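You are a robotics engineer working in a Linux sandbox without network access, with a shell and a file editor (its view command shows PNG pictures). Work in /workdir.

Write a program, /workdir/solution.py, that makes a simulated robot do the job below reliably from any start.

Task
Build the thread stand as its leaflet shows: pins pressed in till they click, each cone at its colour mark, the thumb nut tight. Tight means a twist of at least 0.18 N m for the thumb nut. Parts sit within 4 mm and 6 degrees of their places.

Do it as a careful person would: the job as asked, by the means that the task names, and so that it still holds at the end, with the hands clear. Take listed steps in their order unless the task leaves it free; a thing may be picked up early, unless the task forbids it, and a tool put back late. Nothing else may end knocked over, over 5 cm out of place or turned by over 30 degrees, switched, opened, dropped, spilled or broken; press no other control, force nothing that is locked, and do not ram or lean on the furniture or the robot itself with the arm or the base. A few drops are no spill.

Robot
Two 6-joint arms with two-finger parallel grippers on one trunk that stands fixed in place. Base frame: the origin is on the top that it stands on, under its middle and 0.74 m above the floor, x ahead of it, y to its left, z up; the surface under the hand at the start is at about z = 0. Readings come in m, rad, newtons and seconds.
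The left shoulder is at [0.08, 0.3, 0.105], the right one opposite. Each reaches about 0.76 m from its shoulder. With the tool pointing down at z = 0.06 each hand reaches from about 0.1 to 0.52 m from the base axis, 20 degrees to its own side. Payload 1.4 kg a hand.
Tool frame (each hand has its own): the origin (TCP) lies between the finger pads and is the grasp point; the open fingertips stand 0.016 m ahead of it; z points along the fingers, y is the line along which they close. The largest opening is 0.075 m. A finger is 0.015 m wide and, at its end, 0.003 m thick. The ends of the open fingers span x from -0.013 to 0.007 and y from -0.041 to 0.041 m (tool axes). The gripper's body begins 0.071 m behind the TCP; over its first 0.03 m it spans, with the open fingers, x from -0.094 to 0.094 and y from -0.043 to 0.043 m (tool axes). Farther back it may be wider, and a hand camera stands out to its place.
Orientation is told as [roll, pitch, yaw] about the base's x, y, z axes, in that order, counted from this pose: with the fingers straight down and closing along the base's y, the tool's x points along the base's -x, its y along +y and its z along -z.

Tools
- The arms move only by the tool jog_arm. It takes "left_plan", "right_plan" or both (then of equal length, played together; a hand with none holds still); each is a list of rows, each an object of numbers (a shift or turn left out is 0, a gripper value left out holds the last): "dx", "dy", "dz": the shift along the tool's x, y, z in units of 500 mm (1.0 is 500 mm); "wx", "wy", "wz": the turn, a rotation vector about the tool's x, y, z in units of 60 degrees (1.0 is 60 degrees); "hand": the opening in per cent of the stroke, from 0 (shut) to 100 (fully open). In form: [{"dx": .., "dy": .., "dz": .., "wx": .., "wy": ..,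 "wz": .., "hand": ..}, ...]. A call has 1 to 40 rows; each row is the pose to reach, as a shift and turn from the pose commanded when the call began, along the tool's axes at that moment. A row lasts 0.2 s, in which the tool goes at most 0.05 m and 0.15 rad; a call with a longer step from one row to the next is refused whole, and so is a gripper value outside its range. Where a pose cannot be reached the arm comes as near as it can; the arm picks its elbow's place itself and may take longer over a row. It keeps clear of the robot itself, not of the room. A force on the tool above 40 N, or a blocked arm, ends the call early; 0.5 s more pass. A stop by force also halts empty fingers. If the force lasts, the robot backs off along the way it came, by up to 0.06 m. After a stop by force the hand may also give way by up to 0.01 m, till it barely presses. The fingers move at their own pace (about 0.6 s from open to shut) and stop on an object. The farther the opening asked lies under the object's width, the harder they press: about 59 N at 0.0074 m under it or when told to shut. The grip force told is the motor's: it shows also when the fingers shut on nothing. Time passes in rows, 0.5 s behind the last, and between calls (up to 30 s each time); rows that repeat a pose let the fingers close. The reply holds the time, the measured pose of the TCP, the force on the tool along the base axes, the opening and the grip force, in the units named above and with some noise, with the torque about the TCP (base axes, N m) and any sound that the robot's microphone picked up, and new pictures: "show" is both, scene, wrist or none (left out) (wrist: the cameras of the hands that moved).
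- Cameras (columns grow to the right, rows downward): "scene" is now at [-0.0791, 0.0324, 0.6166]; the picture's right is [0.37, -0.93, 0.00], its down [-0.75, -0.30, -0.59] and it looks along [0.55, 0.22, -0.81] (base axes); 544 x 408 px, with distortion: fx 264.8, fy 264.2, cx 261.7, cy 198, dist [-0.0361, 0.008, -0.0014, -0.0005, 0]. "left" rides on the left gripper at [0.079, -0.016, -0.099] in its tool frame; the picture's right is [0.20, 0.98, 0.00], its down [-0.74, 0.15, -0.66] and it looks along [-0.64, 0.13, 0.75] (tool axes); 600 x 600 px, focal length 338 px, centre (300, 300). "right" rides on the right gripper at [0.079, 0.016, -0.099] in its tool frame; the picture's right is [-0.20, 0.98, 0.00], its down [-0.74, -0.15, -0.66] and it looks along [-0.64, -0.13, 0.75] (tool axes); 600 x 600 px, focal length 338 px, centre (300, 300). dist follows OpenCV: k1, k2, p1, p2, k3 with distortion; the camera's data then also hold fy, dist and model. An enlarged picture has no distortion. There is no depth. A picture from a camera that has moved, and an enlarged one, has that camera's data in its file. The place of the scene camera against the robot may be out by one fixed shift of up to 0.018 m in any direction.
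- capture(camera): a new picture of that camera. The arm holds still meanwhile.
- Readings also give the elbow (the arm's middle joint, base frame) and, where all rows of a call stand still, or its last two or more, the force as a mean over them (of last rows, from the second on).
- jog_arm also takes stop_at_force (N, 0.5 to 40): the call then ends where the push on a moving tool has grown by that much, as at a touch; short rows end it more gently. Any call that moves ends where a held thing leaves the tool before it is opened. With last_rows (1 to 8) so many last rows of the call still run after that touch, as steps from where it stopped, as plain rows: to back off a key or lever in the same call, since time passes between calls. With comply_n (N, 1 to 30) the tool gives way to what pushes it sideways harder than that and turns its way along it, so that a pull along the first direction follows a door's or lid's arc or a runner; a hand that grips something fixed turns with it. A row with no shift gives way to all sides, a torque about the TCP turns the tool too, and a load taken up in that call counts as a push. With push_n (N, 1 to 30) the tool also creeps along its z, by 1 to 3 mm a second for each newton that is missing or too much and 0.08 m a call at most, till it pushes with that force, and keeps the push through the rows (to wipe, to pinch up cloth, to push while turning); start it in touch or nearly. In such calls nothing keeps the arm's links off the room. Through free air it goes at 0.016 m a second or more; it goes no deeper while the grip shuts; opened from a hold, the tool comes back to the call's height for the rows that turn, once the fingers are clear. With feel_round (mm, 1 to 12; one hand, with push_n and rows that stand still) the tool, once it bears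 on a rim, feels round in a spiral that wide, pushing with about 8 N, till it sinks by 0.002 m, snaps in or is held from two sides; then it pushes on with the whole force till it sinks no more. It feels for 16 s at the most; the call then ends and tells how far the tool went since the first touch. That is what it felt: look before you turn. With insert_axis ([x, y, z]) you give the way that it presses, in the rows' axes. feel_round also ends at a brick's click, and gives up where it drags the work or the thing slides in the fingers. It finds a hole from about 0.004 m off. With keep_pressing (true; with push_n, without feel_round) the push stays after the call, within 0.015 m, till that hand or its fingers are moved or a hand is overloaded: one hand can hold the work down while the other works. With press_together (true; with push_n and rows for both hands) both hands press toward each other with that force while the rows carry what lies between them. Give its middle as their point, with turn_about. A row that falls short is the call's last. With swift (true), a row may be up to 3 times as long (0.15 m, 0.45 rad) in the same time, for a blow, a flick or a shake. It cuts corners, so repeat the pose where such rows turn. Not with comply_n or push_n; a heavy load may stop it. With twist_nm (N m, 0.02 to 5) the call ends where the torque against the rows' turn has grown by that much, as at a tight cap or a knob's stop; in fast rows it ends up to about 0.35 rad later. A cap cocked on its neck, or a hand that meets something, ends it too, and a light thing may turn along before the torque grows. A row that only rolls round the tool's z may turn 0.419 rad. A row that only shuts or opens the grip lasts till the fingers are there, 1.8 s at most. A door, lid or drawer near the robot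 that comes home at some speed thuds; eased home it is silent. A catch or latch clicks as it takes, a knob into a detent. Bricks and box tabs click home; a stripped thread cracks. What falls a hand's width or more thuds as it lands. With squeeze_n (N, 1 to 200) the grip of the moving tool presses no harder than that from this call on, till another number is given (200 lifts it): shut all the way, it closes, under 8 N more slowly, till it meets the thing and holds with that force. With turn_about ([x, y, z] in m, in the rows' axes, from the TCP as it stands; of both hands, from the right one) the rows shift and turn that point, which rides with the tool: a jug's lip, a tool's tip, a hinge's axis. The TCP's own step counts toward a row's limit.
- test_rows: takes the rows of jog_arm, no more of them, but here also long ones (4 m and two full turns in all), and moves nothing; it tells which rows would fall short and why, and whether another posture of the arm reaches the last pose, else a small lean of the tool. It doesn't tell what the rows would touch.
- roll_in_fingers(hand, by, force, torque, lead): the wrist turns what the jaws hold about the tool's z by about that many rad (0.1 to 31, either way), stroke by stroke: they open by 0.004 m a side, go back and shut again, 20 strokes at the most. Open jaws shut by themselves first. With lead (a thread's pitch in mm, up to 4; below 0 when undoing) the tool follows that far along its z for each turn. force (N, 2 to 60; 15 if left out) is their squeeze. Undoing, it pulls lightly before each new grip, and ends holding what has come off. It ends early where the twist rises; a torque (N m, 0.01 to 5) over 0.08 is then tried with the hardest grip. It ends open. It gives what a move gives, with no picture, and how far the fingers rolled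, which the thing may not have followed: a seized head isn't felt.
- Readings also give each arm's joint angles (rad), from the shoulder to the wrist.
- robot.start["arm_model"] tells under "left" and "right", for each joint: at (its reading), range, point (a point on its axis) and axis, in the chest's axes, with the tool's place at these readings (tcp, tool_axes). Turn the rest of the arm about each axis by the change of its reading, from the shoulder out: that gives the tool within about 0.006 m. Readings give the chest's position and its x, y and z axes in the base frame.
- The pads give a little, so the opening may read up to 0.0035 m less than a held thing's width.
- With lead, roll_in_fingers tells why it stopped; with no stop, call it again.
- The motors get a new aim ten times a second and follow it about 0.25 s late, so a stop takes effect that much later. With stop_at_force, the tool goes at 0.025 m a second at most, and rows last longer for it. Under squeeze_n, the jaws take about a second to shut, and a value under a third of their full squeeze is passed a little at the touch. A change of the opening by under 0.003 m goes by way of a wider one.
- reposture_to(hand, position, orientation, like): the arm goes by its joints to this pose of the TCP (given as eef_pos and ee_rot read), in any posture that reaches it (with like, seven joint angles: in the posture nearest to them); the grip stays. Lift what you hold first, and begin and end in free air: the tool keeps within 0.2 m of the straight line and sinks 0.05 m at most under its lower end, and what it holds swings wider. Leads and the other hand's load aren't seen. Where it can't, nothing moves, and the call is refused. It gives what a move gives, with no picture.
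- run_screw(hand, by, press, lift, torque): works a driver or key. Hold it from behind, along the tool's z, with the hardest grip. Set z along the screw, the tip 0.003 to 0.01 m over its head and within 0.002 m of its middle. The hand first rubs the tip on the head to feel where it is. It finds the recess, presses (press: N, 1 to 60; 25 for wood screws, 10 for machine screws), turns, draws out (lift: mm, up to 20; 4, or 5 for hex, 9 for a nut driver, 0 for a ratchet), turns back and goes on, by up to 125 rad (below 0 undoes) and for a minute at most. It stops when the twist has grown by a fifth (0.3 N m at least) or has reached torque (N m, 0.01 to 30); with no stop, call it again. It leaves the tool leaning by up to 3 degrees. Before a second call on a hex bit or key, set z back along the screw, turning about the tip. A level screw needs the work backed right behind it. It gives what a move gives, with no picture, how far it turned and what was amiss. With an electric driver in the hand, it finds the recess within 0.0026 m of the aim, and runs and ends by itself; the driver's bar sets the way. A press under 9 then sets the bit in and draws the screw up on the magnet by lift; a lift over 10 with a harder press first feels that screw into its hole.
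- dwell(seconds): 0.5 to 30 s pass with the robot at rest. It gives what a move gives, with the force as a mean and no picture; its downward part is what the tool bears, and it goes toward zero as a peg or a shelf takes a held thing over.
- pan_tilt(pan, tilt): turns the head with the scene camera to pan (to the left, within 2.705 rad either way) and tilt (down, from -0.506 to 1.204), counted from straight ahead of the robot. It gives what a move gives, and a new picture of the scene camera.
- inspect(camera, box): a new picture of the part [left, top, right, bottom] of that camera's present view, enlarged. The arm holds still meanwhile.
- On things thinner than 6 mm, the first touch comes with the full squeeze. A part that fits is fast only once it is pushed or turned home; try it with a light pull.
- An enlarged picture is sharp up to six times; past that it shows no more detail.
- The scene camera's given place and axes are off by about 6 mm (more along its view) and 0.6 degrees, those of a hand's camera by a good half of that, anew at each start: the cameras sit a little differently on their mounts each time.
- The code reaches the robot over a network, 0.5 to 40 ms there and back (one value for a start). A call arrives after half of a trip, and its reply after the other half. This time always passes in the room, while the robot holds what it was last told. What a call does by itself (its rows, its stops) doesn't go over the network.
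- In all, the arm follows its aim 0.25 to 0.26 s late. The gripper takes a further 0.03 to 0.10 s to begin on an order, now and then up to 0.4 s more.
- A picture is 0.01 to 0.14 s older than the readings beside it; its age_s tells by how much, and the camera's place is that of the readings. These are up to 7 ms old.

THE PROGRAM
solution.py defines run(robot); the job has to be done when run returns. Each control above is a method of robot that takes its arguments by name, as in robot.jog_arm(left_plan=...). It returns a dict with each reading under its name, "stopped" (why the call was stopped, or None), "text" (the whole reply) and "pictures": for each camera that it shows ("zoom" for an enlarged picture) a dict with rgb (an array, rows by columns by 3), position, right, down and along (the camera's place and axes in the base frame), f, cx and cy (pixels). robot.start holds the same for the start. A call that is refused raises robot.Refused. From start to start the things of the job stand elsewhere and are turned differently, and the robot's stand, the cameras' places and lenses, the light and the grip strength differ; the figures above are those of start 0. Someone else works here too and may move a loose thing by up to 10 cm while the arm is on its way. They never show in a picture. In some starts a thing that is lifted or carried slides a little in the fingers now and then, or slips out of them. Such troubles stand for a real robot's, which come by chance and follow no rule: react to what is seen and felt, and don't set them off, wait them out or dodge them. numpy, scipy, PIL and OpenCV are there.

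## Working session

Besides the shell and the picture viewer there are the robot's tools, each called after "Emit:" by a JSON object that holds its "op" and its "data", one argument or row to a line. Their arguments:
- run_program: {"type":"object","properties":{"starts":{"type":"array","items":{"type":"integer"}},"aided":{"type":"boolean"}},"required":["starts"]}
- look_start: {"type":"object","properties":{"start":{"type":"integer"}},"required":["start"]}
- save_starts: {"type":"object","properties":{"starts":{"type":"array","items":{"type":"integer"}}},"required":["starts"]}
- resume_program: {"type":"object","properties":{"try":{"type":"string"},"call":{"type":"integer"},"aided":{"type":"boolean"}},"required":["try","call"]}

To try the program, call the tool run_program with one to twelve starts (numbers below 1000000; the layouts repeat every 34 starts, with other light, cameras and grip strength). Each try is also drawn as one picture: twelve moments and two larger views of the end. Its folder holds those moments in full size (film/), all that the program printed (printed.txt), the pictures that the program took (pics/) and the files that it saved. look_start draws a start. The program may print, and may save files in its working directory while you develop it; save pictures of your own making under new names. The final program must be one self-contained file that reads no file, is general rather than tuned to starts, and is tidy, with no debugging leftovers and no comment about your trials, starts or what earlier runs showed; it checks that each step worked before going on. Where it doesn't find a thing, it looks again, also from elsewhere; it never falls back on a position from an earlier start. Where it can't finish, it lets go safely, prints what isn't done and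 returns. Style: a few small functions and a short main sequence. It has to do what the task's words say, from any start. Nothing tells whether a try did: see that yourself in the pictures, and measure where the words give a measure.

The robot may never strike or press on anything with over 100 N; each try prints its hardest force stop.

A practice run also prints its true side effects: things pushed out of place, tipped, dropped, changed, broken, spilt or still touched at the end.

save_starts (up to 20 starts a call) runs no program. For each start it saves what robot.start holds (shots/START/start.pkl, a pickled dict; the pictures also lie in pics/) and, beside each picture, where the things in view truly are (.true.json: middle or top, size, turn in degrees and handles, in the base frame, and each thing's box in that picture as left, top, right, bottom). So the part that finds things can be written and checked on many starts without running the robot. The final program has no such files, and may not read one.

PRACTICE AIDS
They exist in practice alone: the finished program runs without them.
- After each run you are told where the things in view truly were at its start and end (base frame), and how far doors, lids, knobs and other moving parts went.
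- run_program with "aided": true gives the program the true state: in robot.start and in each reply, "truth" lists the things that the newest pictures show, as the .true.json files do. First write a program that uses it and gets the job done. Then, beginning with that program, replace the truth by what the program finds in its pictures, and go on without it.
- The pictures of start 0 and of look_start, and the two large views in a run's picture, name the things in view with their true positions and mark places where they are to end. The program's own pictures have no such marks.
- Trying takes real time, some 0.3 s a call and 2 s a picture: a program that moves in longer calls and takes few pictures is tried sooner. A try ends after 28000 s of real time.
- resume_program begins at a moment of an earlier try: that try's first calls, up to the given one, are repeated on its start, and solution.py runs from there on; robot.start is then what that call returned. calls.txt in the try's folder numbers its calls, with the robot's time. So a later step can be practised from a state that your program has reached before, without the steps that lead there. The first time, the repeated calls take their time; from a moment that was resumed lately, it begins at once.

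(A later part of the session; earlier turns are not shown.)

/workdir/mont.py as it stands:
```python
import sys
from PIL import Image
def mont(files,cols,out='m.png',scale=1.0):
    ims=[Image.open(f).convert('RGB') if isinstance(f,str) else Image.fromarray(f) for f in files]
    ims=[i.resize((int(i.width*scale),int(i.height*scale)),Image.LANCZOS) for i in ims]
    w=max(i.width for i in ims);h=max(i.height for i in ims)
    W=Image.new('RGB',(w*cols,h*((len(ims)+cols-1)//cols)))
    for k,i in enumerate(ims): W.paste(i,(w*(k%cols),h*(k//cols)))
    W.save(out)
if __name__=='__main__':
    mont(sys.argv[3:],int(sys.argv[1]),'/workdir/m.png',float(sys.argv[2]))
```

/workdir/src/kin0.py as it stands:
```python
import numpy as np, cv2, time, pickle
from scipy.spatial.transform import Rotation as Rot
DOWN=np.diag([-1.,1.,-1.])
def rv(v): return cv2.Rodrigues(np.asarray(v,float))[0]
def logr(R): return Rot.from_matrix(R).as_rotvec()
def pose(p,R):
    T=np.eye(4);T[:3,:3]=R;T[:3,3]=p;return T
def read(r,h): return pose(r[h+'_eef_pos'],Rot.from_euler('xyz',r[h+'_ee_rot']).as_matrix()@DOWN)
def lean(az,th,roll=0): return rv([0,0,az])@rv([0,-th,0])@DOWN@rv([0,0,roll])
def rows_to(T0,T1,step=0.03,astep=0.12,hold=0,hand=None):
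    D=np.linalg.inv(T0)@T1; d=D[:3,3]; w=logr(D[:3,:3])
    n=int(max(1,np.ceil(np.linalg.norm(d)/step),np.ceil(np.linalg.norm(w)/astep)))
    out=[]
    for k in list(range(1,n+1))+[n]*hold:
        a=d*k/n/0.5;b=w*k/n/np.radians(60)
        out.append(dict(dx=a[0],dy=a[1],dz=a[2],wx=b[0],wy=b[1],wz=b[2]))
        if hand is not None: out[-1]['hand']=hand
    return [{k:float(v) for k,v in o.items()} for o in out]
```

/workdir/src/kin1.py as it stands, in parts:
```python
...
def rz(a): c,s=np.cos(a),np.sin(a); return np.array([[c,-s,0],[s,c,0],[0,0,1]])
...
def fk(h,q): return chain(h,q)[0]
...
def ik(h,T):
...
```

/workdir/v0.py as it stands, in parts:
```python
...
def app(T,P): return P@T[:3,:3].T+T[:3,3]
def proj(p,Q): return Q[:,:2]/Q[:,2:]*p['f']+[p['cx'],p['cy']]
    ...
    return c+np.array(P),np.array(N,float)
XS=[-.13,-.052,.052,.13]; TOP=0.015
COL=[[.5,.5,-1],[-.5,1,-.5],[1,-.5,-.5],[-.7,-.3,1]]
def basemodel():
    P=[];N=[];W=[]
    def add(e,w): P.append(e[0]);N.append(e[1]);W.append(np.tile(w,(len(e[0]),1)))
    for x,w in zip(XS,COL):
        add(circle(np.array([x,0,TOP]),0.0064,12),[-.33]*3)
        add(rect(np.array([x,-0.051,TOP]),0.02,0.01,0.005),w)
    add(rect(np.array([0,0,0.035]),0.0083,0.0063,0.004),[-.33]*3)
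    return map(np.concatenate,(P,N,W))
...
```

```bash
cd /workdir; sed -i 's/TOP=0.015/TOP=0.018/; s/0.0064,12/0.0062,12/; s/0.0083,0.0063/0.0081,0.0061/' v0.py; python3 v0.py runs/004_start12 runs/004_start2 runs/004_start6 >/dev/null; python3 a4.py | grep -v "+sag"
```

```text
12 left 16 off px0.56 res [1.08 0.47 1.12 0.12 0.45 0.16] off [-0.76  0.4   2.62 -1.26  1.41  2.23] sag [-0.  0.  0.  0.] cam [ -0.88   7.16 -14.58] [-0.76  0.27  0.42] 
12 left 16 +play px0.45 res [0.96 0.33 1.12 0.11 0.45 0.15] off [-0.22  1.51 -0.91  0.44  1.28  2.09] sag [-1.09  3.27  5.76 11.79] cam [-1.15  0.87 -8.37] [-0.99  0.27  0.57] [-3.06 -0.49 -0.32 -1.31 -1.56 -0.9 ]
12 right 16 off px0.71 res [0.73 0.73 0.78 0.16 0.29 0.12] off [-1.97  0.59  1.88  1.3   1.34 -1.35] sag [-0.  0.  0. -0.] cam [ 1.22  1.92 -7.86] [-0.32 -0.41 -0.89] 
12 right 16 +play px0.28 res [0.59 0.51 0.36 0.13 0.23 0.08] off [-1.54  2.34 -2.34  3.32  0.91 -2.13] sag [-1.17  1.76 30.54 13.43] cam [-0.08 -4.13 -2.17] [-0.03 -0.28 -0.29] [-3.23 -3.97 -2.93 -2.65 -1.38 -0.54]
2 left 16 off px0.73 res [0.63 0.94 0.83 0.25 0.25 0.09] off [ 0.49 -0.7   1.98 -1.96 -1.65 -1.43] sag [ 0. -0. -0.  0.] cam [-2.89  0.84 -3.89] [0.02 0.03 0.14] 
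2 left 16 +play px0.39 res [0.67 0.74 0.84 0.3  0.29 0.09] off [ 0.57 -1.2   1.53 -1.46 -1.83 -1.34] sag [1.37 0.55 0.9  8.48] cam [-2.84 -0.12 -3.17] [0.06 0.02 0.12] [-3.44 -1.37 -0.56 -1.18 -3.08 -2.25]
2 right 16 off px0.63 res [0.96 0.96 0.98 0.25 0.45 0.2 ] off [ 0.49  0.69  1.25 -1.07 -0.79 -3.08] sag [-0.  0.  0. -0.] cam [-0.79  2.59  0.94] [ 0.12 -0.67 -0.35] 
2 right 16 +play px0.52 res [0.93 0.82 0.82 0.23 0.44 0.17] off [ 0.57  0.73 -3.01  0.11 -0.87 -3.2 ] sag [0.24 9.75 6.74 4.42] cam [-1.02 -1.01  4.89] [ 0.19 -0.67 -0.29] [-2.66 -0.56 -0.51 -0.45 -3.08 -2.61]
6 left 16 off px0.61 res [0.73 0.68 0.88 0.24 0.23 0.12] off [-0.07  0.28  2.07 -1.25  0.74 -0.92] sag [-0.  0.  0.  0.] cam [-1.38  5.25 -9.55] [ 0.22 -0.19 -0.06] 
6 left 16 +play px0.41 res [0.43 0.61 0.95 0.22 0.25 0.1 ] off [ 0.09  0.46 -0.98  0.13  0.58 -0.91] sag [0.38 5.02 7.44 4.58] cam [-1.1   0.78 -5.42] [ 0.12 -0.16 -0.06] [-2.98 -1.16 -1.06 -1.75 -2.38 -1.21]
6 right 16 off px0.61 res [0.72 0.98 0.75 0.34 0.35 0.19] off [-0.44  0.38  1.54 -0.88  1.26 -1.12] sag [ 0.  0.  0. -0.] cam [-3.88  3.34 -1.96] [-0.31 -0.26 -0.09] 
6 right 16 +play px0.36 res [0.66 0.74 0.61 0.23 0.38 0.13] off [-0.51 -0.16  0.31  0.01  1.27 -1.32] sag [ 1.06 -0.02 13.16 27.64] cam [-3.63 -0.53  1.53] [ 0.02 -0.31 -0.1 ] [-2.47 -0.81 -0.15 -1.56 -1.34 -0.84]
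```

```bash
cd /workdir; cat > src/exp0.py <<'E'
import sys
np.set_printoptions(precision=1,suppress=True,linewidth=200)
LOG=open('log.txt','w')
def log(*a): print(*a,file=LOG,flush=True)
inv=np.linalg.inv
BAND=np.array([9,14,21,25,17,19])*1e-3
def row(T0,T,hand=None):
    D=inv(T0)@T; v=np.r_[D[:3,3]/0.5,logr(D[:3,:3])/np.radians(60)]
    o=dict(zip(('dx','dy','dz','wx','wy','wz'),map(float,v)))
    if hand is not None: o['hand']=float(hand)
    return o
def camT(p):
    R=np.array([p['right'],p['down'],p['along']]).T; U,_,V=np.linalg.svd(R); return pose(p['position'],U@V)
class Arm:
    def __init__(s,robot,h): s.robot=robot;s.h=h;s.r=robot.start;s.cmd=read(s.r,h)
    @property
    def T(s): return read(s.r,s.h)
    @property
    def q(s): return ik(s.h,s.T)
    def play(s,Ts,hand=None,**kw):
        for i in range(0,len(Ts),40):
            s.r=s.robot.jog_arm(**{s.h+'_plan':[row(s.cmd,T,hand) for T in Ts[i:i+40]]},**kw); s.cmd=Ts[i:i+40][-1]
            if s.r['stopped']: log('STOP',s.r['stopped'])
    def joints(s,q,**kw):
        q0=ik(s.h,s.cmd); n=int(np.ceil(max(abs(q-q0).sum()/0.14,abs(q-q0).max()/0.06)))+1
        s.play([fk(s.h,q0+(q-q0)*k/n) for k in range(1,n+1)],**kw)
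    def go(s,T,**kw): s.joints(ik(s.h,T),**kw)
    def dither(s,q,a0,a1,n,rep=1,**kw):
        sg=np.array([1,1,-1,1,-1,1])
        s.play([fk(s.h,q+sg*BAND*a*(-1)**k) for k,a in enumerate(np.linspace(a0,a1,n)) for _ in range(rep)]+[fk(s.h,q)],**kw)
E
cat src/kin0.py src/kin1.py src/exp0.py > solution.py; cat >> solution.py <<'E'
def run(robot):
    L=Arm(robot,'left');R=Arm(robot,'right');pics=[]
    L.go(pose([0.3,0.3,0.17],lean(0,.1)));R.go(pose([0.3,-0.3,0.17],lean(0,.1)))
    sc=robot.start['pictures']['scene'];C=camT(sc)
    def shot(p,w):
        Q=inv(C)@np.r_[p,1];u=Q[:2]/Q[2]*sc['f']+[sc['cx'],sc['cy']]
        r=robot.inspect(camera='scene',box=[int(u[0]-w),int(max(0,u[1]-w*.75)),int(u[0]+w),int(u[1]+w*.75)]);pics.append(r)
    p=np.array([0.30,0.0,0.22]);d=C[:3,3]-p;d/=np.linalg.norm(d);z=np.cross(d,[0,0,1.]);z/=np.linalg.norm(z);z*=-np.sign(z[1])
    for Rm in (np.c_[np.cross(-d,z),-d,z],np.c_[-d,np.cross(z,-d),z]):
        T=pose(p,Rm);log(ik('left',T));L.go(T);shot(p-0.1*z,105)
    L.play([L.cmd]*4,hand=0,show='wrist');pics.append(L.r);shot(p-0.1*z,105)
    L.go(pose([0.3,0.2,0.17],lean(-.4,.3)),hand=100)
    T0=pose([0.32,0.1,0.12],lean(-.6,.3));L.go(T0)
    rng=np.random.default_rng(1)
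    for cfg in((2,.8,8,1),(3,1,12,1),(1.6,.6,6,2),(1.5,.6,10,2),(2,.6,16,1)):
        E=[]
        for i in range(7):
            T=T0.copy();T[:3,3]+=rng.normal(0,.002,3);q=ik('left',T);L.dither(q,*cfg)
            E.append(np.r_[(q-L.q)*1e3,(L.T-T)[:3,3]*1e3,L.r['left_ft_force']])
        log(cfg,'mean',np.mean(E,0),'std',np.std(E,0))
    for i in range(3):
        T=T0.copy();T[:3,3]+=rng.normal(0,.002,3);t=L.r['clock']
        L.r=robot.reposture_to(hand='left',position=T[:3,3].tolist(),orientation=Rot.from_matrix(T[:3,:3]@DOWN).as_euler('xyz').tolist(),like=L.r['left_joint angles']);L.cmd=T
        log('repost',L.r['clock']-t,(ik('left',T)-L.q)*1e3,(L.T-T)[:3,3]*1e3)
        L.dither(ik('left',T),1.5,.6,10,2);log((ik('left',T)-L.q)*1e3,(L.T-T)[:3,3]*1e3)
    pickle.dump(pics,open('pics.pkl','wb'))
E
```

```text
(no output)
```

Emit:
{"op": "run_program", "data": {
  "starts": [19]
}}

```text
start 19: the program ran to its end; ended at 169 s after 51 calls; force stops 0; side effects: none; picture: runs/005_start19/film.png
truly, at the start (base frame, m): thread stand base middle [0.36, 0.055, 0.018], turned -90.0 degrees; cone dish middle [0.155, 0.325, 0.007], turned -8.0 degrees; cone holder middle [0.468, -0.013, 0.02], turned -147.0 degrees; yellow thread cone middle [0.485, 0.374, 0.067], turned 108.0 degrees; cone dish middle [0.369, 0.274, 0.019], turned -17.0 degrees; cone holder middle [0.167, -0.202, 0.02], turned 102.0 degrees; green thread cone middle [0.286, 0.498, 0.067], turned 160.0 degrees; cone dish middle [0.21, 0.124, 0.007], turned -38.0 degrees; cone holder middle [0.242, -0.061, 0.02], turned -50.0 degrees; red thread cone middle [0.458, 0.468, 0.067], turned 90.0 degrees; cone dish middle [0.368, 0.539, 0.007], turned 5.0 degrees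; cone holder middle [0.487, -0.261, 0.036], turned -153.0 degrees; blue thread cone middle [0.468, 0.258, 0.067], turned -95.0 degrees; steel mast middle [0.48, -0.355, 0.117], turned -90.0 degrees; thread guide bar middle [0.37, -0.168, 0.028], turned 0.0 degrees; spool pin middle [0.405, -0.22, 0.052], turned 90.0 degrees
truly, at the end (base frame, m): thread stand base middle [0.36, 0.055, 0.018], turned -90.0 degrees; cone dish middle [0.155, 0.325, 0.007], turned -8.0 degrees; cone holder middle [0.468, -0.013, 0.02], turned -147.0 degrees; yellow thread cone middle [0.485, 0.374, 0.067], turned 108.0 degrees; cone dish middle [0.369, 0.274, 0.019], turned -17.0 degrees; cone holder middle [0.167, -0.202, 0.02], turned 102.0 degrees; green thread cone middle [0.329, 0.413, 0.034], turned -149.0 degrees; cone dish middle [0.21, 0.124, 0.007], turned -38.0 degrees; cone holder middle [0.242, -0.061, 0.02], turned -50.0 degrees; red thread cone middle [0.458, 0.468, 0.067], turned 90.0 degrees; cone dish middle [0.368, 0.539, 0.007], turned 5.0 degrees; cone holder middle [0.487, -0.261, 0.036], turned -153.0 degrees; blue thread cone middle [0.468, 0.258, 0.067], turned -95.0 degrees; steel mast middle [0.48, -0.355, 0.117], turned -90.0 degrees; thread guide bar middle [0.37, -0.168, 0.028], turned 0.0 degrees; spool pin middle [0.405, -0.22, 0.052], turned 90.0 degrees
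```

```bash
cd /workdir; d=$(ls -d runs/* | tail -1); cat $d/log.txt; cat > a6.py <<'E'
from v0 import *
import sys
ims=[]
for r in pickle.load(open(sys.argv[1]+'/pics.pkl','rb')):
    if 'zoom' not in r['pictures']: last=r['pictures']['left']['rgb'];continue
    p=r['pictures']['zoom'];T=inv(camT(p))@read(r,'left');ax=0 if not ims else 1
    g=np.mgrid[-130:130:.4,-280:40:.4]/1e3;P=np.zeros(g[0].shape+(3,));P[...,ax]=g[0];P[...,2]=g[1]
    if ax==1: P[...,0]=np.clip(P[...,2]*.5,-.044,0)
    u=proj(p,app(T,P.reshape(-1,3))).reshape(g[0].shape+(2,)).astype('f4');o=cv2.remap(p['rgb'],u[...,0],u[...,1],cv2.INTER_CUBIC);o=(255*(o/255.)**.6).astype('u1')
    for z in range(-280,41,20): x=int((z+280)/.4);cv2.line(o,(x,0),(x,650),(255,255,0),1) if z%40==0 else 0;cv2.putText(o,str(z),(x,12),0,.4,(255,0,0))
    for z in range(-120,121,20): x=int((z+130)/.4);cv2.line(o,(0,x),(800,x),(255,255,0),1) if z%40==0 else 0;cv2.putText(o,str(z),(0,x),0,.4,(255,0,0))
    ims.append(o)
mont(ims+[last],2)
E
python3 a6.py $d
```

```text
[-0.5 -0.   2.3 -0.7 -1.1 -0.8]
[-0.6 -0.3  2.5 -0.7 -1.   0.8]
(2, 0.8, 8, 1) mean [-1.1 -1.2  0.4 -6.7  4.8 -3.1 -1.4  0.7 -0.4  0.7  0.1  0.2] std [1.1 3.8 4.2 2.4 1.3 1.5 0.8 0.5 1.  2.1 1.  0.9]
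(3, 1, 12, 1) mean [ 0.  -4.6 -3.8 -0.7  2.7  0.2 -1.1  0.3 -2.5  0.6 -0.2 -0.2] std [0.9 3.1 1.6 1.6 1.5 1.6 0.3 0.3 0.9 1.2 1.4 0.5]
(1.6, 0.6, 6, 2) mean [-0.1 -5.  -4.8 -0.3  0.7  1.6 -1.   0.6 -2.9  1.4 -0.5 -0.2] std [0.8 2.9 2.4 1.9 1.7 1.5 0.2 0.2 1.1 1.2 1.1 1.1]
(1.5, 0.6, 10, 2) mean [ 0.4 -1.3 -5.4  1.1  1.1  0.3 -1.   0.4 -1.9  0.2 -0.1 -0. ] std [1.2 2.4 2.9 1.7 1.9 1.  0.3 0.4 1.1 1.6 1.4 1.1]
(2, 0.6, 16, 1) mean [ 0.3 -6.1 -2.5 -0.1  2.2 -0.5 -0.7 -0.  -2.6  1.3 -1.  -0. ] std [1.8 3.3 3.  4.1 1.4 1.8 0.7 0.9 1.  0.7 0.6 0.9]
repost 0.6999999999999886 [ -2.2  -0.1  12.3 -21.    4.3  -5.7] [-1.5  1.5  2.8]
[-0.4  0.3 -0.1 -5.1  3.  -2.2] [-1.2  0.6 -0.1]
repost 0.8000000000000114 [ 5.5  3.4 -9.7  1.2 -0.6  6.3] [-2.9 -0.3 -1.6]
[-0.4  0.4 -4.2  0.9  2.   0.6] [-0.8  0.3 -1. ]
repost 0.700000000000017 [-4.7 -8.8 -5.8 11.7  3.5 -4.4] [ 1.9 -0.  -4. ]
[-0.9 -6.9 -5.5  2.6  2.8 -0.7] [-0.6  0.3 -3.6]Traceback (most recent call last):
  File "/workdir/a6.py", line 6, in <module>
    p=r['pictures']['zoom'];T=inv(camT(p))@read(r,'left');ax=0 if not ims else 1
                                           ~~~~^^^^^^^^^^
  File "<string>", line 8, in read
KeyError: 'left_eef_pos'
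```

View /workdir/m.png

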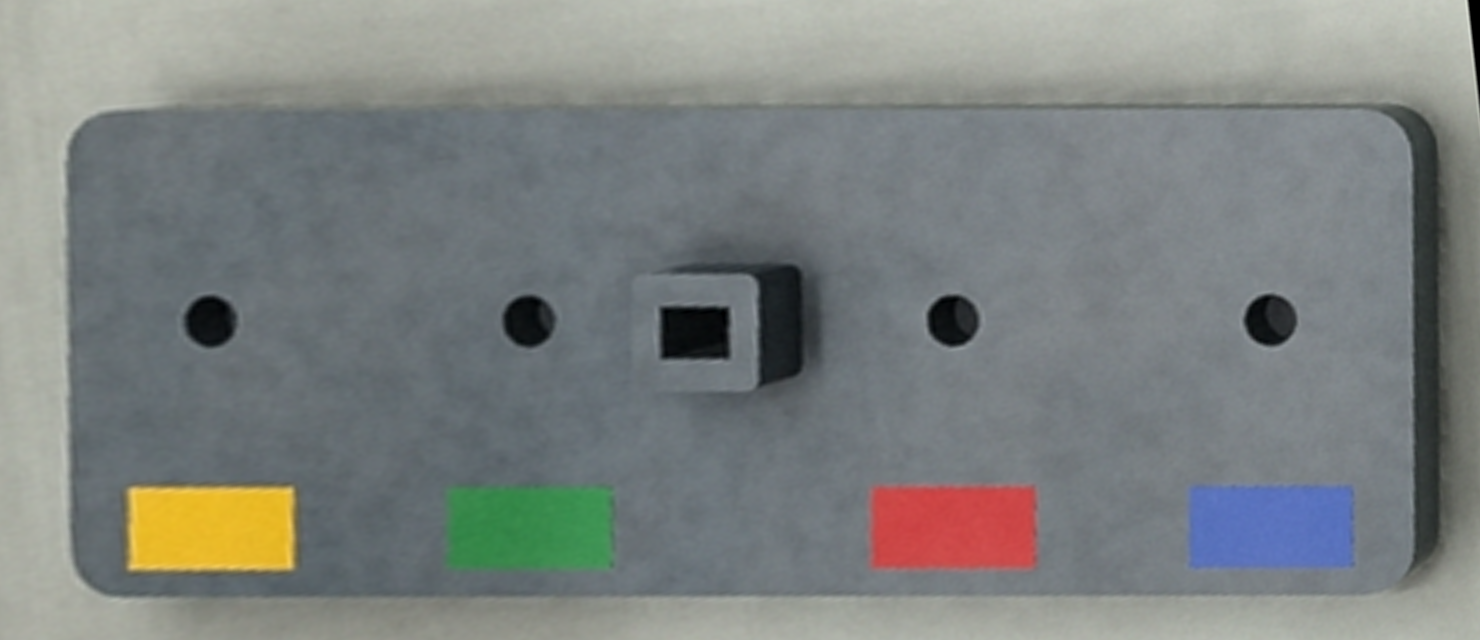

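```bash
cd /workdir; d=$(ls -d runs/* | tail -1); python3 - <<'E'
s=open('a6.py').read()
s=s.replace("T=inv(camT(p))@read(r,'left');ax=0 if not ims else 1","ax=0 if not ims else 1;C=camT(p);pp=np.array([0.30,0.0,0.22]);d=C[:3,3]-pp;d/=np.linalg.norm(d);z=np.cross(d,[0,0,1.]);z/=np.linalg.norm(z);z*=-np.sign(z[1]);T=inv(C)@pose(pp,(np.c_[np.cross(-d,z),-d,z],np.c_[-d,np.cross(z,-d),z])[ax])")
open('a6.py','w').write(s)
E
python3 a6.py $d
```

```text
(no output)
```

View /workdir/m.png

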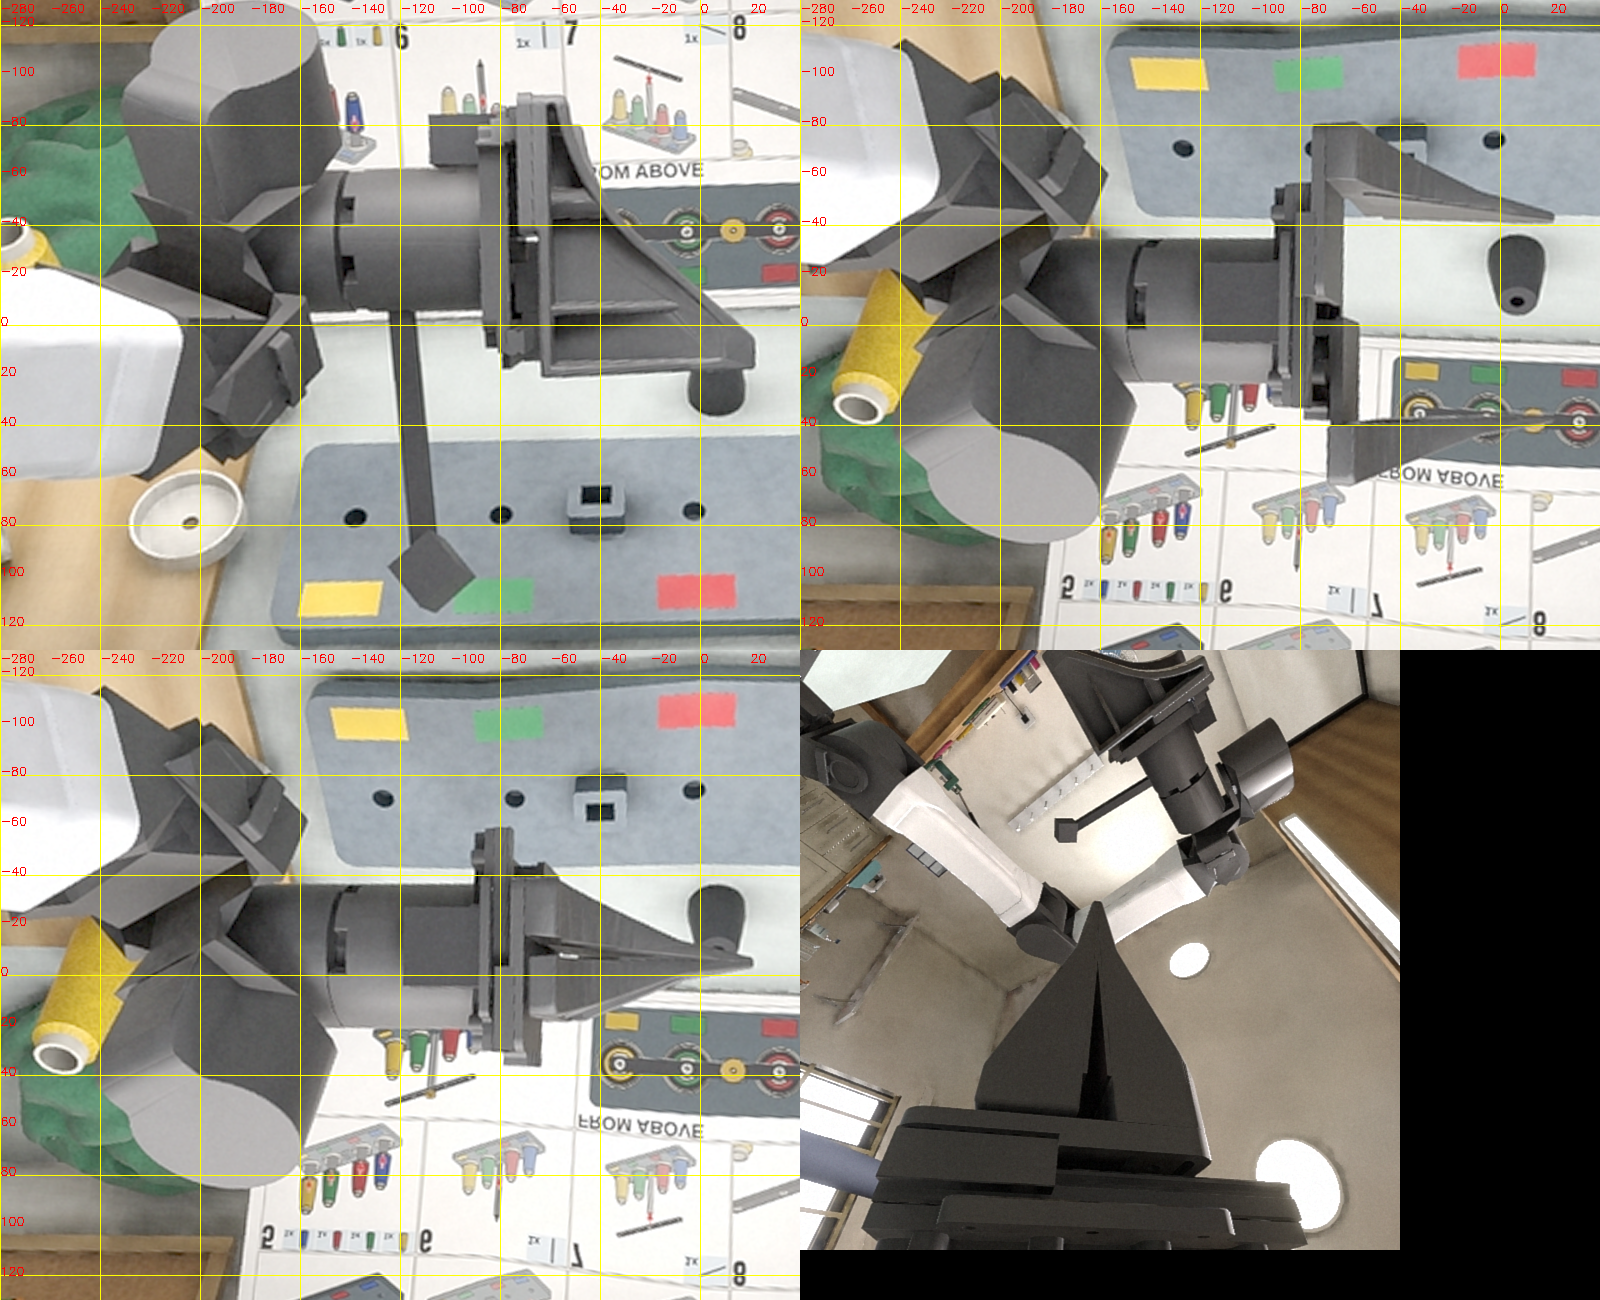

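```bash
cd /workdir; cat >> src/exp0.py <<'E'
from PIL import Image
BAND=np.array([9,19,25,25,17,19])*1e-3
OFF={'right':np.radians([-1.97,0.59,1.88,1.3,1.34,-1.35]),'left':np.radians([-0.76,0.4,2.62,-1.26,1.41,2.23])}
PICS={}
def qt(A,T): return ik(A.h,T)-OFF[A.h]
def tgo(A,T,**kw): A.joints(qt(A,T),**kw)
def tset(A,T,**kw): A.dither(qt(A,T),1.6,.6,6,2,**kw)
def true(A): return fk(A.h,A.q+OFF[A.h])
def line(A,T0,T1,step=0.004,**kw):
    n=int(np.linalg.norm((T1-T0)[:3,3])/step)+1;qs=[qt(A,pose(T0[:3,3]+(T1-T0)[:3,3]*k/n,T0[:3,:3])) for k in range(n+1)]
    A.play([fk(A.h,b+.8*BAND*np.tanh((b-a)/.001)) for a,b in zip(qs,qs[1:])]+[fk(A.h,qs[-1]+.8*BAND*np.tanh((qs[-1]-qs[-2])/.001))]+[fk(A.h,qs[-1])],**kw)
def up(T,z): T=T.copy();T[2,3]+=z;return T
def zoom(robot,cam,p,w,name,A=None):
    sc=robot.capture(camera=cam)['pictures'][cam];C=camT(sc)
    if A: C=true(A)@inv(A.T)@C
    Q=inv(C)@np.r_[p,1];u=Q[:2]/Q[2]*sc['f']+[sc['cx'],sc['cy']];H,W=sc['rgb'].shape[:2];hh=w*H/W
    u=np.clip(u,[w,hh],[W-w,H-hh])
    r=robot.inspect(camera=cam,box=[int(u[0]-w),int(u[1]-hh),int(u[0]+w),int(u[1]+hh)])['pictures']['zoom'];r['C']=C;PICS[name]=r;Image.fromarray(r['rgb']).save(name+'.png');Image.fromarray(sc['rgb']).save(name+'_full.png')
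    pickle.dump(PICS,open('pics.pkl','wb'))
E
cat src/kin0.py src/kin1.py src/exp0.py > solution.py; cat >> solution.py <<'E'
def run(robot):
    L=Arm(robot,'left');R=Arm(robot,'right')
    L.go(pose([0.33,0.29,0.15],lean(0,.1)));R.go(pose([0.33,-0.22,0.16],lean(0,.2)))
    zoom(robot,'left',[0.292,0.283,0.019],110,'dish',L)
    tgo(R,pose([0.38,-0.168,0.09],lean(0,.3)));zoom(robot,'right',[0.37,-0.168,0.03],90,'bar',R)
    tgo(R,pose([0.39,-0.10,0.08],lean(.5,.3)));zoom(robot,'right',[0.408,-0.082,0.02],70,'holder',R)
    tgo(R,pose([0.38,-0.15,0.16],lean(.2,.3)))
    tgo(L,pose([0.40,0.2,0.10],lean(-.3,.3)));zoom(robot,'left',[0.45,0.185,0.02],110,'cone',L)
    tgo(L,pose([0.36,0.33,0.10],lean(0.3,.3)));zoom(robot,'left',[0.468,0.366,0.067],130,'cone2',L)
    tgo(L,pose([0.28,0.3,0.15],lean(0,.2)))
    G=pose([0.405,-0.22,0.08],lean(.2,.45))
    tgo(R,up(G,.05),hand=50);tset(R,up(G,.05));zoom(robot,'right',[0.405,-0.22,0.06],130,'pin0',R)
    line(R,up(G,.05),G);tset(R,G);zoom(robot,'right',[0.405,-0.22,0.06],130,'pin1',R)
    R.play([R.cmd],hand=0);log(R.r['text'])
    line(R,G,up(G,.08));zoom(robot,'right',[0.405,-0.22,0.09],50,'pin2',R);log(R.r['right_grip_width'])
    T=pose([0.25,-0.0,0.3],lean(1.2,1.2)@rz(-.9));log(qt(R,T));tgo(R,up(G,.12));tgo(R,T);zoom(robot,'scene',(T@inv(G)@[0.405,-0.22,0.04,1])[:3],50,'pin3')
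    H=pose([0.265+.052,0.091-.001,0.08+.014+.01],lean(.95,.45))
    tgo(R,up(H,.05));line(R,up(H,.05),H);tset(R,H);zoom(robot,'right',[0.317,0.09,0.02],50,'pin4',R)
    R.play([R.cmd]*10,push_n=22,feel_round=6,insert_axis=(-H[2,:3]).tolist());log(R.r['text']);log(true(R)[:3,3]*1e3)
    zoom(robot,'right',[0.317,0.09,0.02],50,'pin5',R)
E
```

```text
(no output)
```

Emit:
{"op": "run_program", "data": {
  "starts": [12],
  "aided": true
}}

```text
start 12: the program ran to its end; ended at 74 s after 42 calls; force stops 0; side effects: none; picture: runs/006_start12/film.png
truly, at the start (base frame, m): thread stand base middle [0.265, 0.083, 0.018], turned -1.0 degrees; cone dish middle [0.292, 0.283, 0.019], turned 6.0 degrees; cone holder middle [0.178, -0.344, 0.02], turned 22.0 degrees; yellow thread cone middle [0.468, 0.366, 0.067], turned -137.0 degrees; cone dish middle [0.143, 0.45, 0.007], turned -177.0 degrees; cone holder middle [0.478, -0.249, 0.036], turned -96.0 degrees; cone dish middle [0.167, 0.309, 0.007], turned 13.0 degrees; cone holder middle [0.408, -0.082, 0.02], turned 101.0 degrees; red thread cone middle [0.459, 0.495, 0.067], turned 54.0 degrees; cone dish middle [0.275, 0.371, 0.019], turned -178.0 degrees; cone holder middle [0.323, -0.347, 0.036], turned -53.0 degrees; blue thread cone middle [0.45, 0.185, 0.022], turned 8.0 degrees; steel mast middle [0.48, -0.355, 0.117], turned -90.0 degrees; thread guide bar middle [0.37, -0.168, 0.028], turned 0.0 degrees; spool pin middle [0.405, -0.22, 0.052], turned 90.0 degrees; spool pin middle [0.405, -0.27, 0.052], turned 90.0 degrees
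truly, at the end (base frame, m): thread stand base middle [0.265, 0.083, 0.018], turned -1.0 degrees; cone dish middle [0.292, 0.283, 0.019], turned 6.0 degrees; yellow thread cone middle [0.468, 0.366, 0.067], turned -137.0 degrees; green thread cone middle [0.357, 0.5, 0.067], turned -168.0 degrees; cone dish middle [0.167, 0.309, 0.007], turned 13.0 degrees; cone holder middle [0.408, -0.082, 0.02], turned 101.0 degrees; red thread cone middle [0.459, 0.495, 0.067], turned 54.0 degrees; cone dish middle [0.275, 0.371, 0.019], turned -178.0 degrees; blue thread cone middle [0.45, 0.185, 0.022], turned 8.0 degrees; steel mast middle [0.48, -0.355, 0.117], turned -90.0 degrees; thread guide bar middle [0.37, -0.168, 0.028], turned 0.0 degrees; thumb nut middle [0.404, 0.416, 0.02], turned -88.0 degrees; cone board middle [0.37, 0.38, 0.006], turned -90.0 degrees; thread stand leaflet middle [0.635, 0.055, 0.133], turned -90.0 degrees; fittings board middle [0.37, -0.27, 0.012], turned -90.0 degrees; green t-shirt middle [0.633, 0.404, 0.029], its own corners (two of the hem, then the upper outer ends) [[0.653, 0.452, 0.002], [0.647, 0.386, 0.001], [0.653, 0.318, 0.001], [0.595, 0.469, 0.001]], the middle of its top edge [0.618, 0.349, 0.022], 20% lying open
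```

```bash
cd /workdir; d=$(ls -d runs/* | tail -1); grep -v "^left\|^chest\|^head" $d/log.txt; cd $d; python3 ../../mont.py 4 0.66 dish.png bar.png holder.png cone.png cone2.png cone2_full.png pin[0-5].png
```

```text
clock: 34.0
right_eef_pos: [0.416, -0.2074, 0.0932]
right_ee_rot: [-0.014, -0.511, 0.211]
right_ft_force: [0.4, 0.4, 0.6]
right_mean force: [1.06, -0.03, -0.13]
right_ft_torque: [-0.02, 0.01, 0.03]
right_grip_width: 0.0
right_finger_force: 42.0
right_joint angles: [0.267, 0.077, 0.0, 1.909, 0.646, 1.613, 0.049]
right_elbow: [0.099, -0.2891, 0.368]
right joints allow a turn about the tool's z of: [2.094, -2.094]
0.0
[ 1.1 -0.5  2.   0.4  0.1 -0.9]
clock: 73.6
right_eef_pos: [0.3151, 0.1123, 0.0547]
right_ee_rot: [-0.009, -0.532, 0.958]
right_ft_force: [-1.3, 0.2, 2.9]
right_mean force: [0.64, 1.6, 3.77]
right_ft_torque: [-0.15, 0.08, -0.01]
right_grip_width: 0.0
right_finger_force: 42.5
right_joint angles: [1.026, 0.531, 0.0, 1.473, 0.607, 1.614, 0.059]
right_elbow: [0.1399, -0.1692, 0.333]
right joints allow a turn about the tool's z of: [1.92, -2.094]
[318.4  92.1  37.6]
```

View /workdir/m.png

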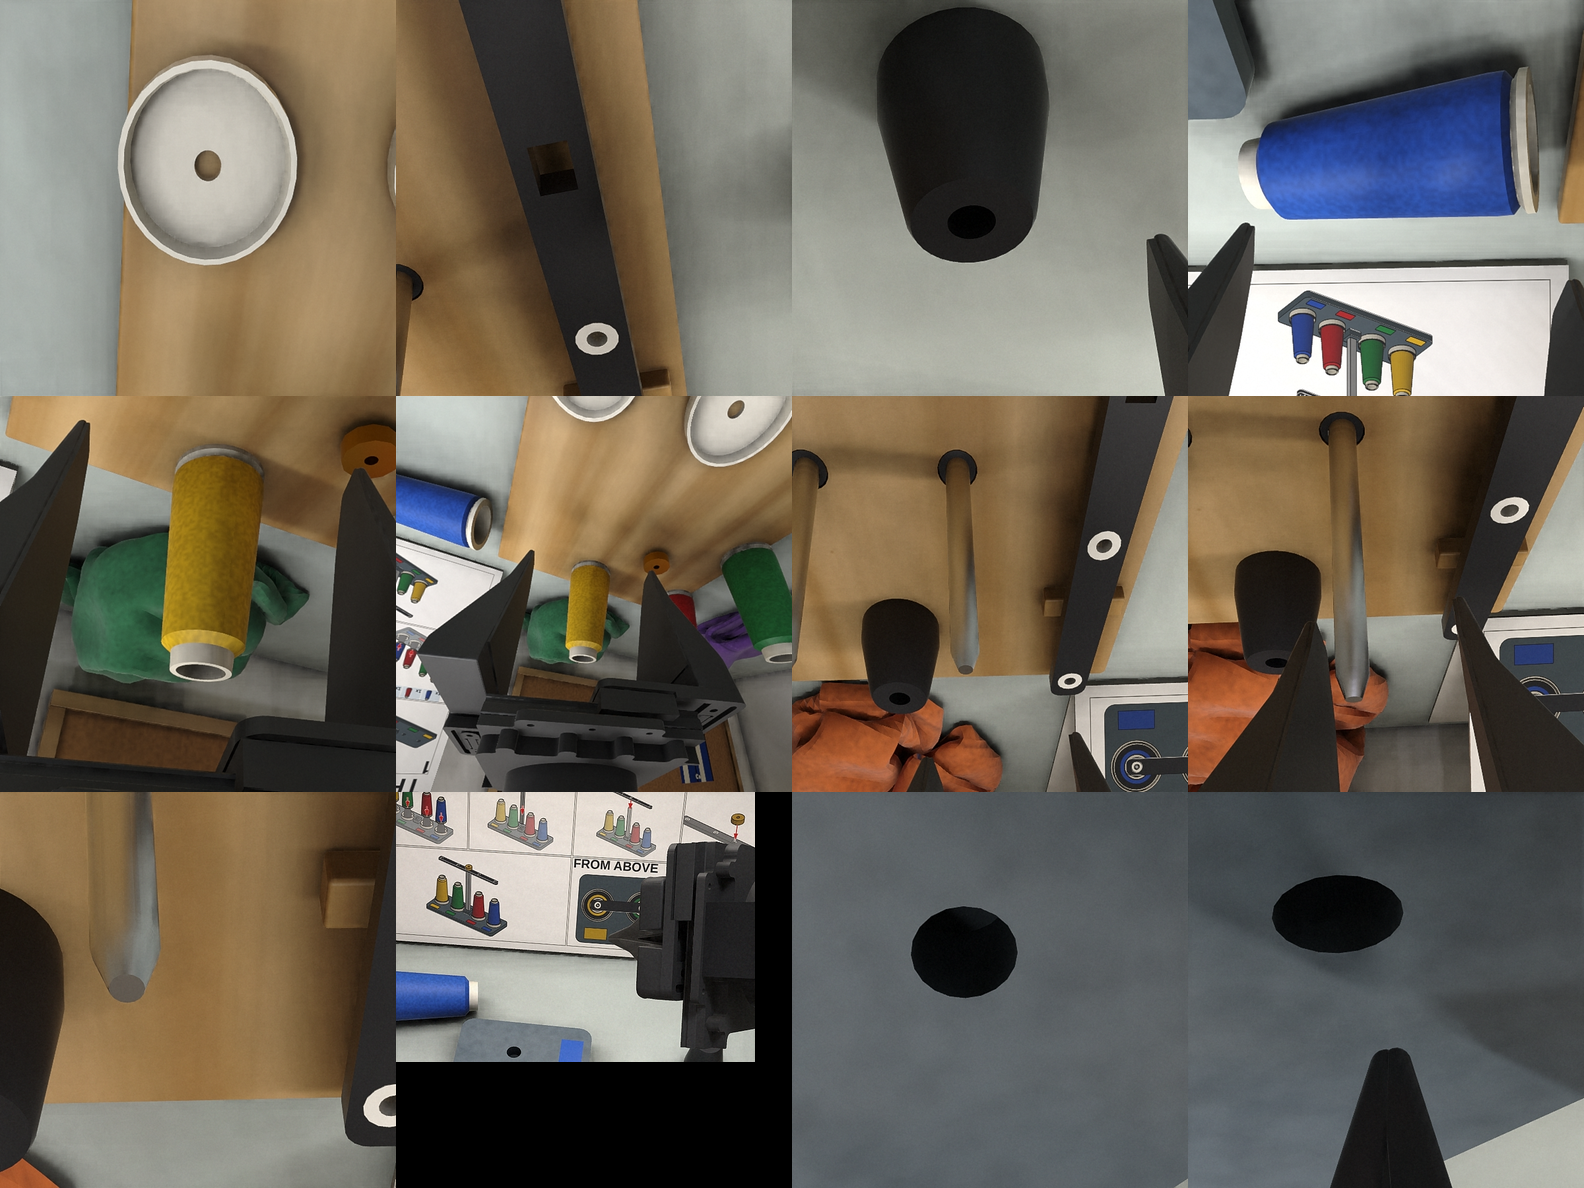

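```bash
cd /workdir; cat > a7.py <<'E'
from v0 import *
P=pickle.load(open('runs/006_start12/pics.pkl','rb'))
def ray(p,u): return p['C'][:3,3],p['C'][:3,:3]@[(u[0]-p['cx'])/p['f'],(u[1]-p['cy'])/p['f'],1]
for n,a,b in(('pin1',[1341-1188,429-396],[1354-1188,697-396]),('pin0',[957-792,468-396],[965-792,668-396])):
    o,d1=ray(P[n],np.array(a)/.66);o,d2=ray(P[n],np.array(b)/.66)
    s=np.linalg.lstsq(np.c_[-d1,d2],[0,0,.084],rcond=None)[0];print((o+s[0]*d1)*1e3,(o+s[1]*d2)*1e3)
# finger tips over starts
for h in('left','right'):
    Ms=[];tips=[];ims=[]
    for s in range(34):
        st=pickle.load(open(f'shots/{s}/start.pkl','rb'));p=st['pictures'][h];M=inv(read(st,h))@camT(p);Ms.append(np.r_[M[:3,3]*1e3,np.degrees(logr(M[:3,:3]))]);ims.append(p['rgb'])
    print(np.mean(Ms,0),np.std(Ms,0))
    if h=='left': a=np.median(ims,0).astype('u1');c=np.hstack([i[215:275,175:215] for i in ims[:15]])
    else: b=np.median(ims,0).astype('u1');d=np.hstack([i[215:275,385:425] for i in ims[:15]])
g=lambda o:(255*(o/255.)**.55).astype('u1')
mont([g(np.vstack([c,a[200:]])),g(np.vstack([d,b[200:]]))],2,scale=1.3)
E
python3 a7.py
```

```text
[ 398.56 -229.17    6.71] [ 398.53 -230.25   90.7 ]
[ 400.19 -227.69    7.37] [ 400.15 -229.18   91.34]
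[ 78.9  -16.34 -99.64 -34.36 -27.97  74.72] [0.45 0.28 0.37 0.07 0.06 0.08]
[ 78.84  16.37 -98.98 -29.5  -36.25  96.83] [0.73 0.72 0.57 0.09 0.07 0.08]
```

View /workdir/m.png

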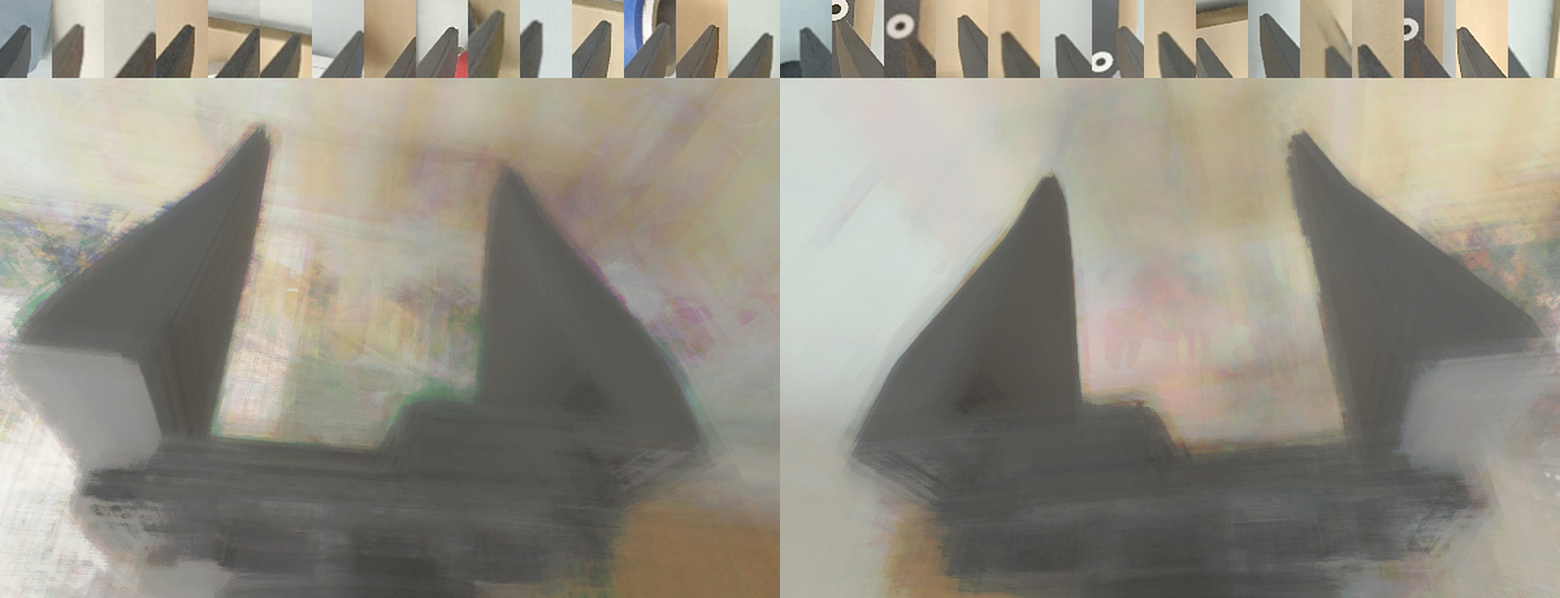

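```bash
cd /workdir; cat > a8.py <<'E'
from v0 import *
for d in('2','6','12'):
  st,log=pickle.load(open(f'runs/004_start{d}/log.pkl','rb'))
  keys=set(log[1][2]);seen=set()
  for h,T,r in log:
    for k in set(r)-keys-seen: print(k,':',r[k] if k not in('pictures','truth') else '');seen.add(k)
    if r['stopped']: print(r['stopped'],ik(h,T),ik(h,read(r,h)))
  for hh in('left','right'):
    e=[ik(h,T)-ik(h,read(r,h)) for h,T,r in log if h==hh][:19];print(d,hh,np.median(np.abs(e),0)*1e3)
    if d=='2' and hh=='right':
        for (h,T,r),x in zip([l for l in log if l[0]==hh],e):
            if abs(x).max()>.06: print(ik(h,T),x,[l for l in r['text'].split('\n') if not l.startswith(('left_','right_','chest'))]);break
  T={}
  for h,_,r in log:
    for t in r.get('truth',[]): T[t['name']]=t
for n,t in T.items():
    if 'cone' not in n or 'board' in n: print({k:v for k,v in t.items() if k in('name','centre','size','foot_top_z')})
E
python3 a8.py
```

```text
right joints allow a turn about the tool's z of : [2.094, -2.094]
right hand out of reach, approached as far as the arm can : row 4 (row 4: joint 4 at its end (1 is at the shoulder); short by 0.008 m and 0.052 rad)
2 left [ 6.1  18.48 17.84 22.41 19.86 15.59]
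2 right [ 37.    47.03  87.89  20.18  25.44 284.92]
[ 0.88  0.73  0.72  1.62 -0.    0.38] [ 0.04  0.16 -0.25  0.1  -0.03  0.3 ] ['clock: 93.5', 'right hand out of reach, approached as far as the arm can: row 4 (row 4: joint 4 at its end (1 is at the shoulder); short by 0.008 m and 0.052 rad)', "right joints allow a turn about the tool's z of: [1.92, -2.269]", 'head pan, tilt: [0.148, 0.826]']
right joints allow a turn about the tool's z of : [2.094, -2.094]
6 left [ 7.34 18.13 20.02 24.98 19.28 12.76]
6 right [ 5.92 24.6  17.25 21.84 14.98 15.03]
right joints allow a turn about the tool's z of : [2.094, -2.094]
12 left [ 6.9  12.52 21.61 24.44 17.06 17.37]
12 right [ 4.68 22.4  19.32 20.67 18.45 12.78]
{'name': 'thread stand base', 'centre': [0.265, 0.083, 0.018], 'size': [0.33, 0.12, 0.035], 'foot_top_z': [0.0, 0.035]}
{'name': 'steel mast', 'centre': [0.48, -0.355, 0.117], 'size': [0.016, 0.012, 0.225], 'foot_top_z': [0.004, 0.229]}
{'name': 'thread guide bar', 'centre': [0.37, -0.168, 0.028], 'size': [0.284, 0.018, 0.008], 'foot_top_z': [0.024, 0.032]}
{'name': 'spool pin', 'centre': [0.405, -0.27, 0.052], 'size': [0.012, 0.012, 0.096], 'foot_top_z': [0.004, 0.1]}
```

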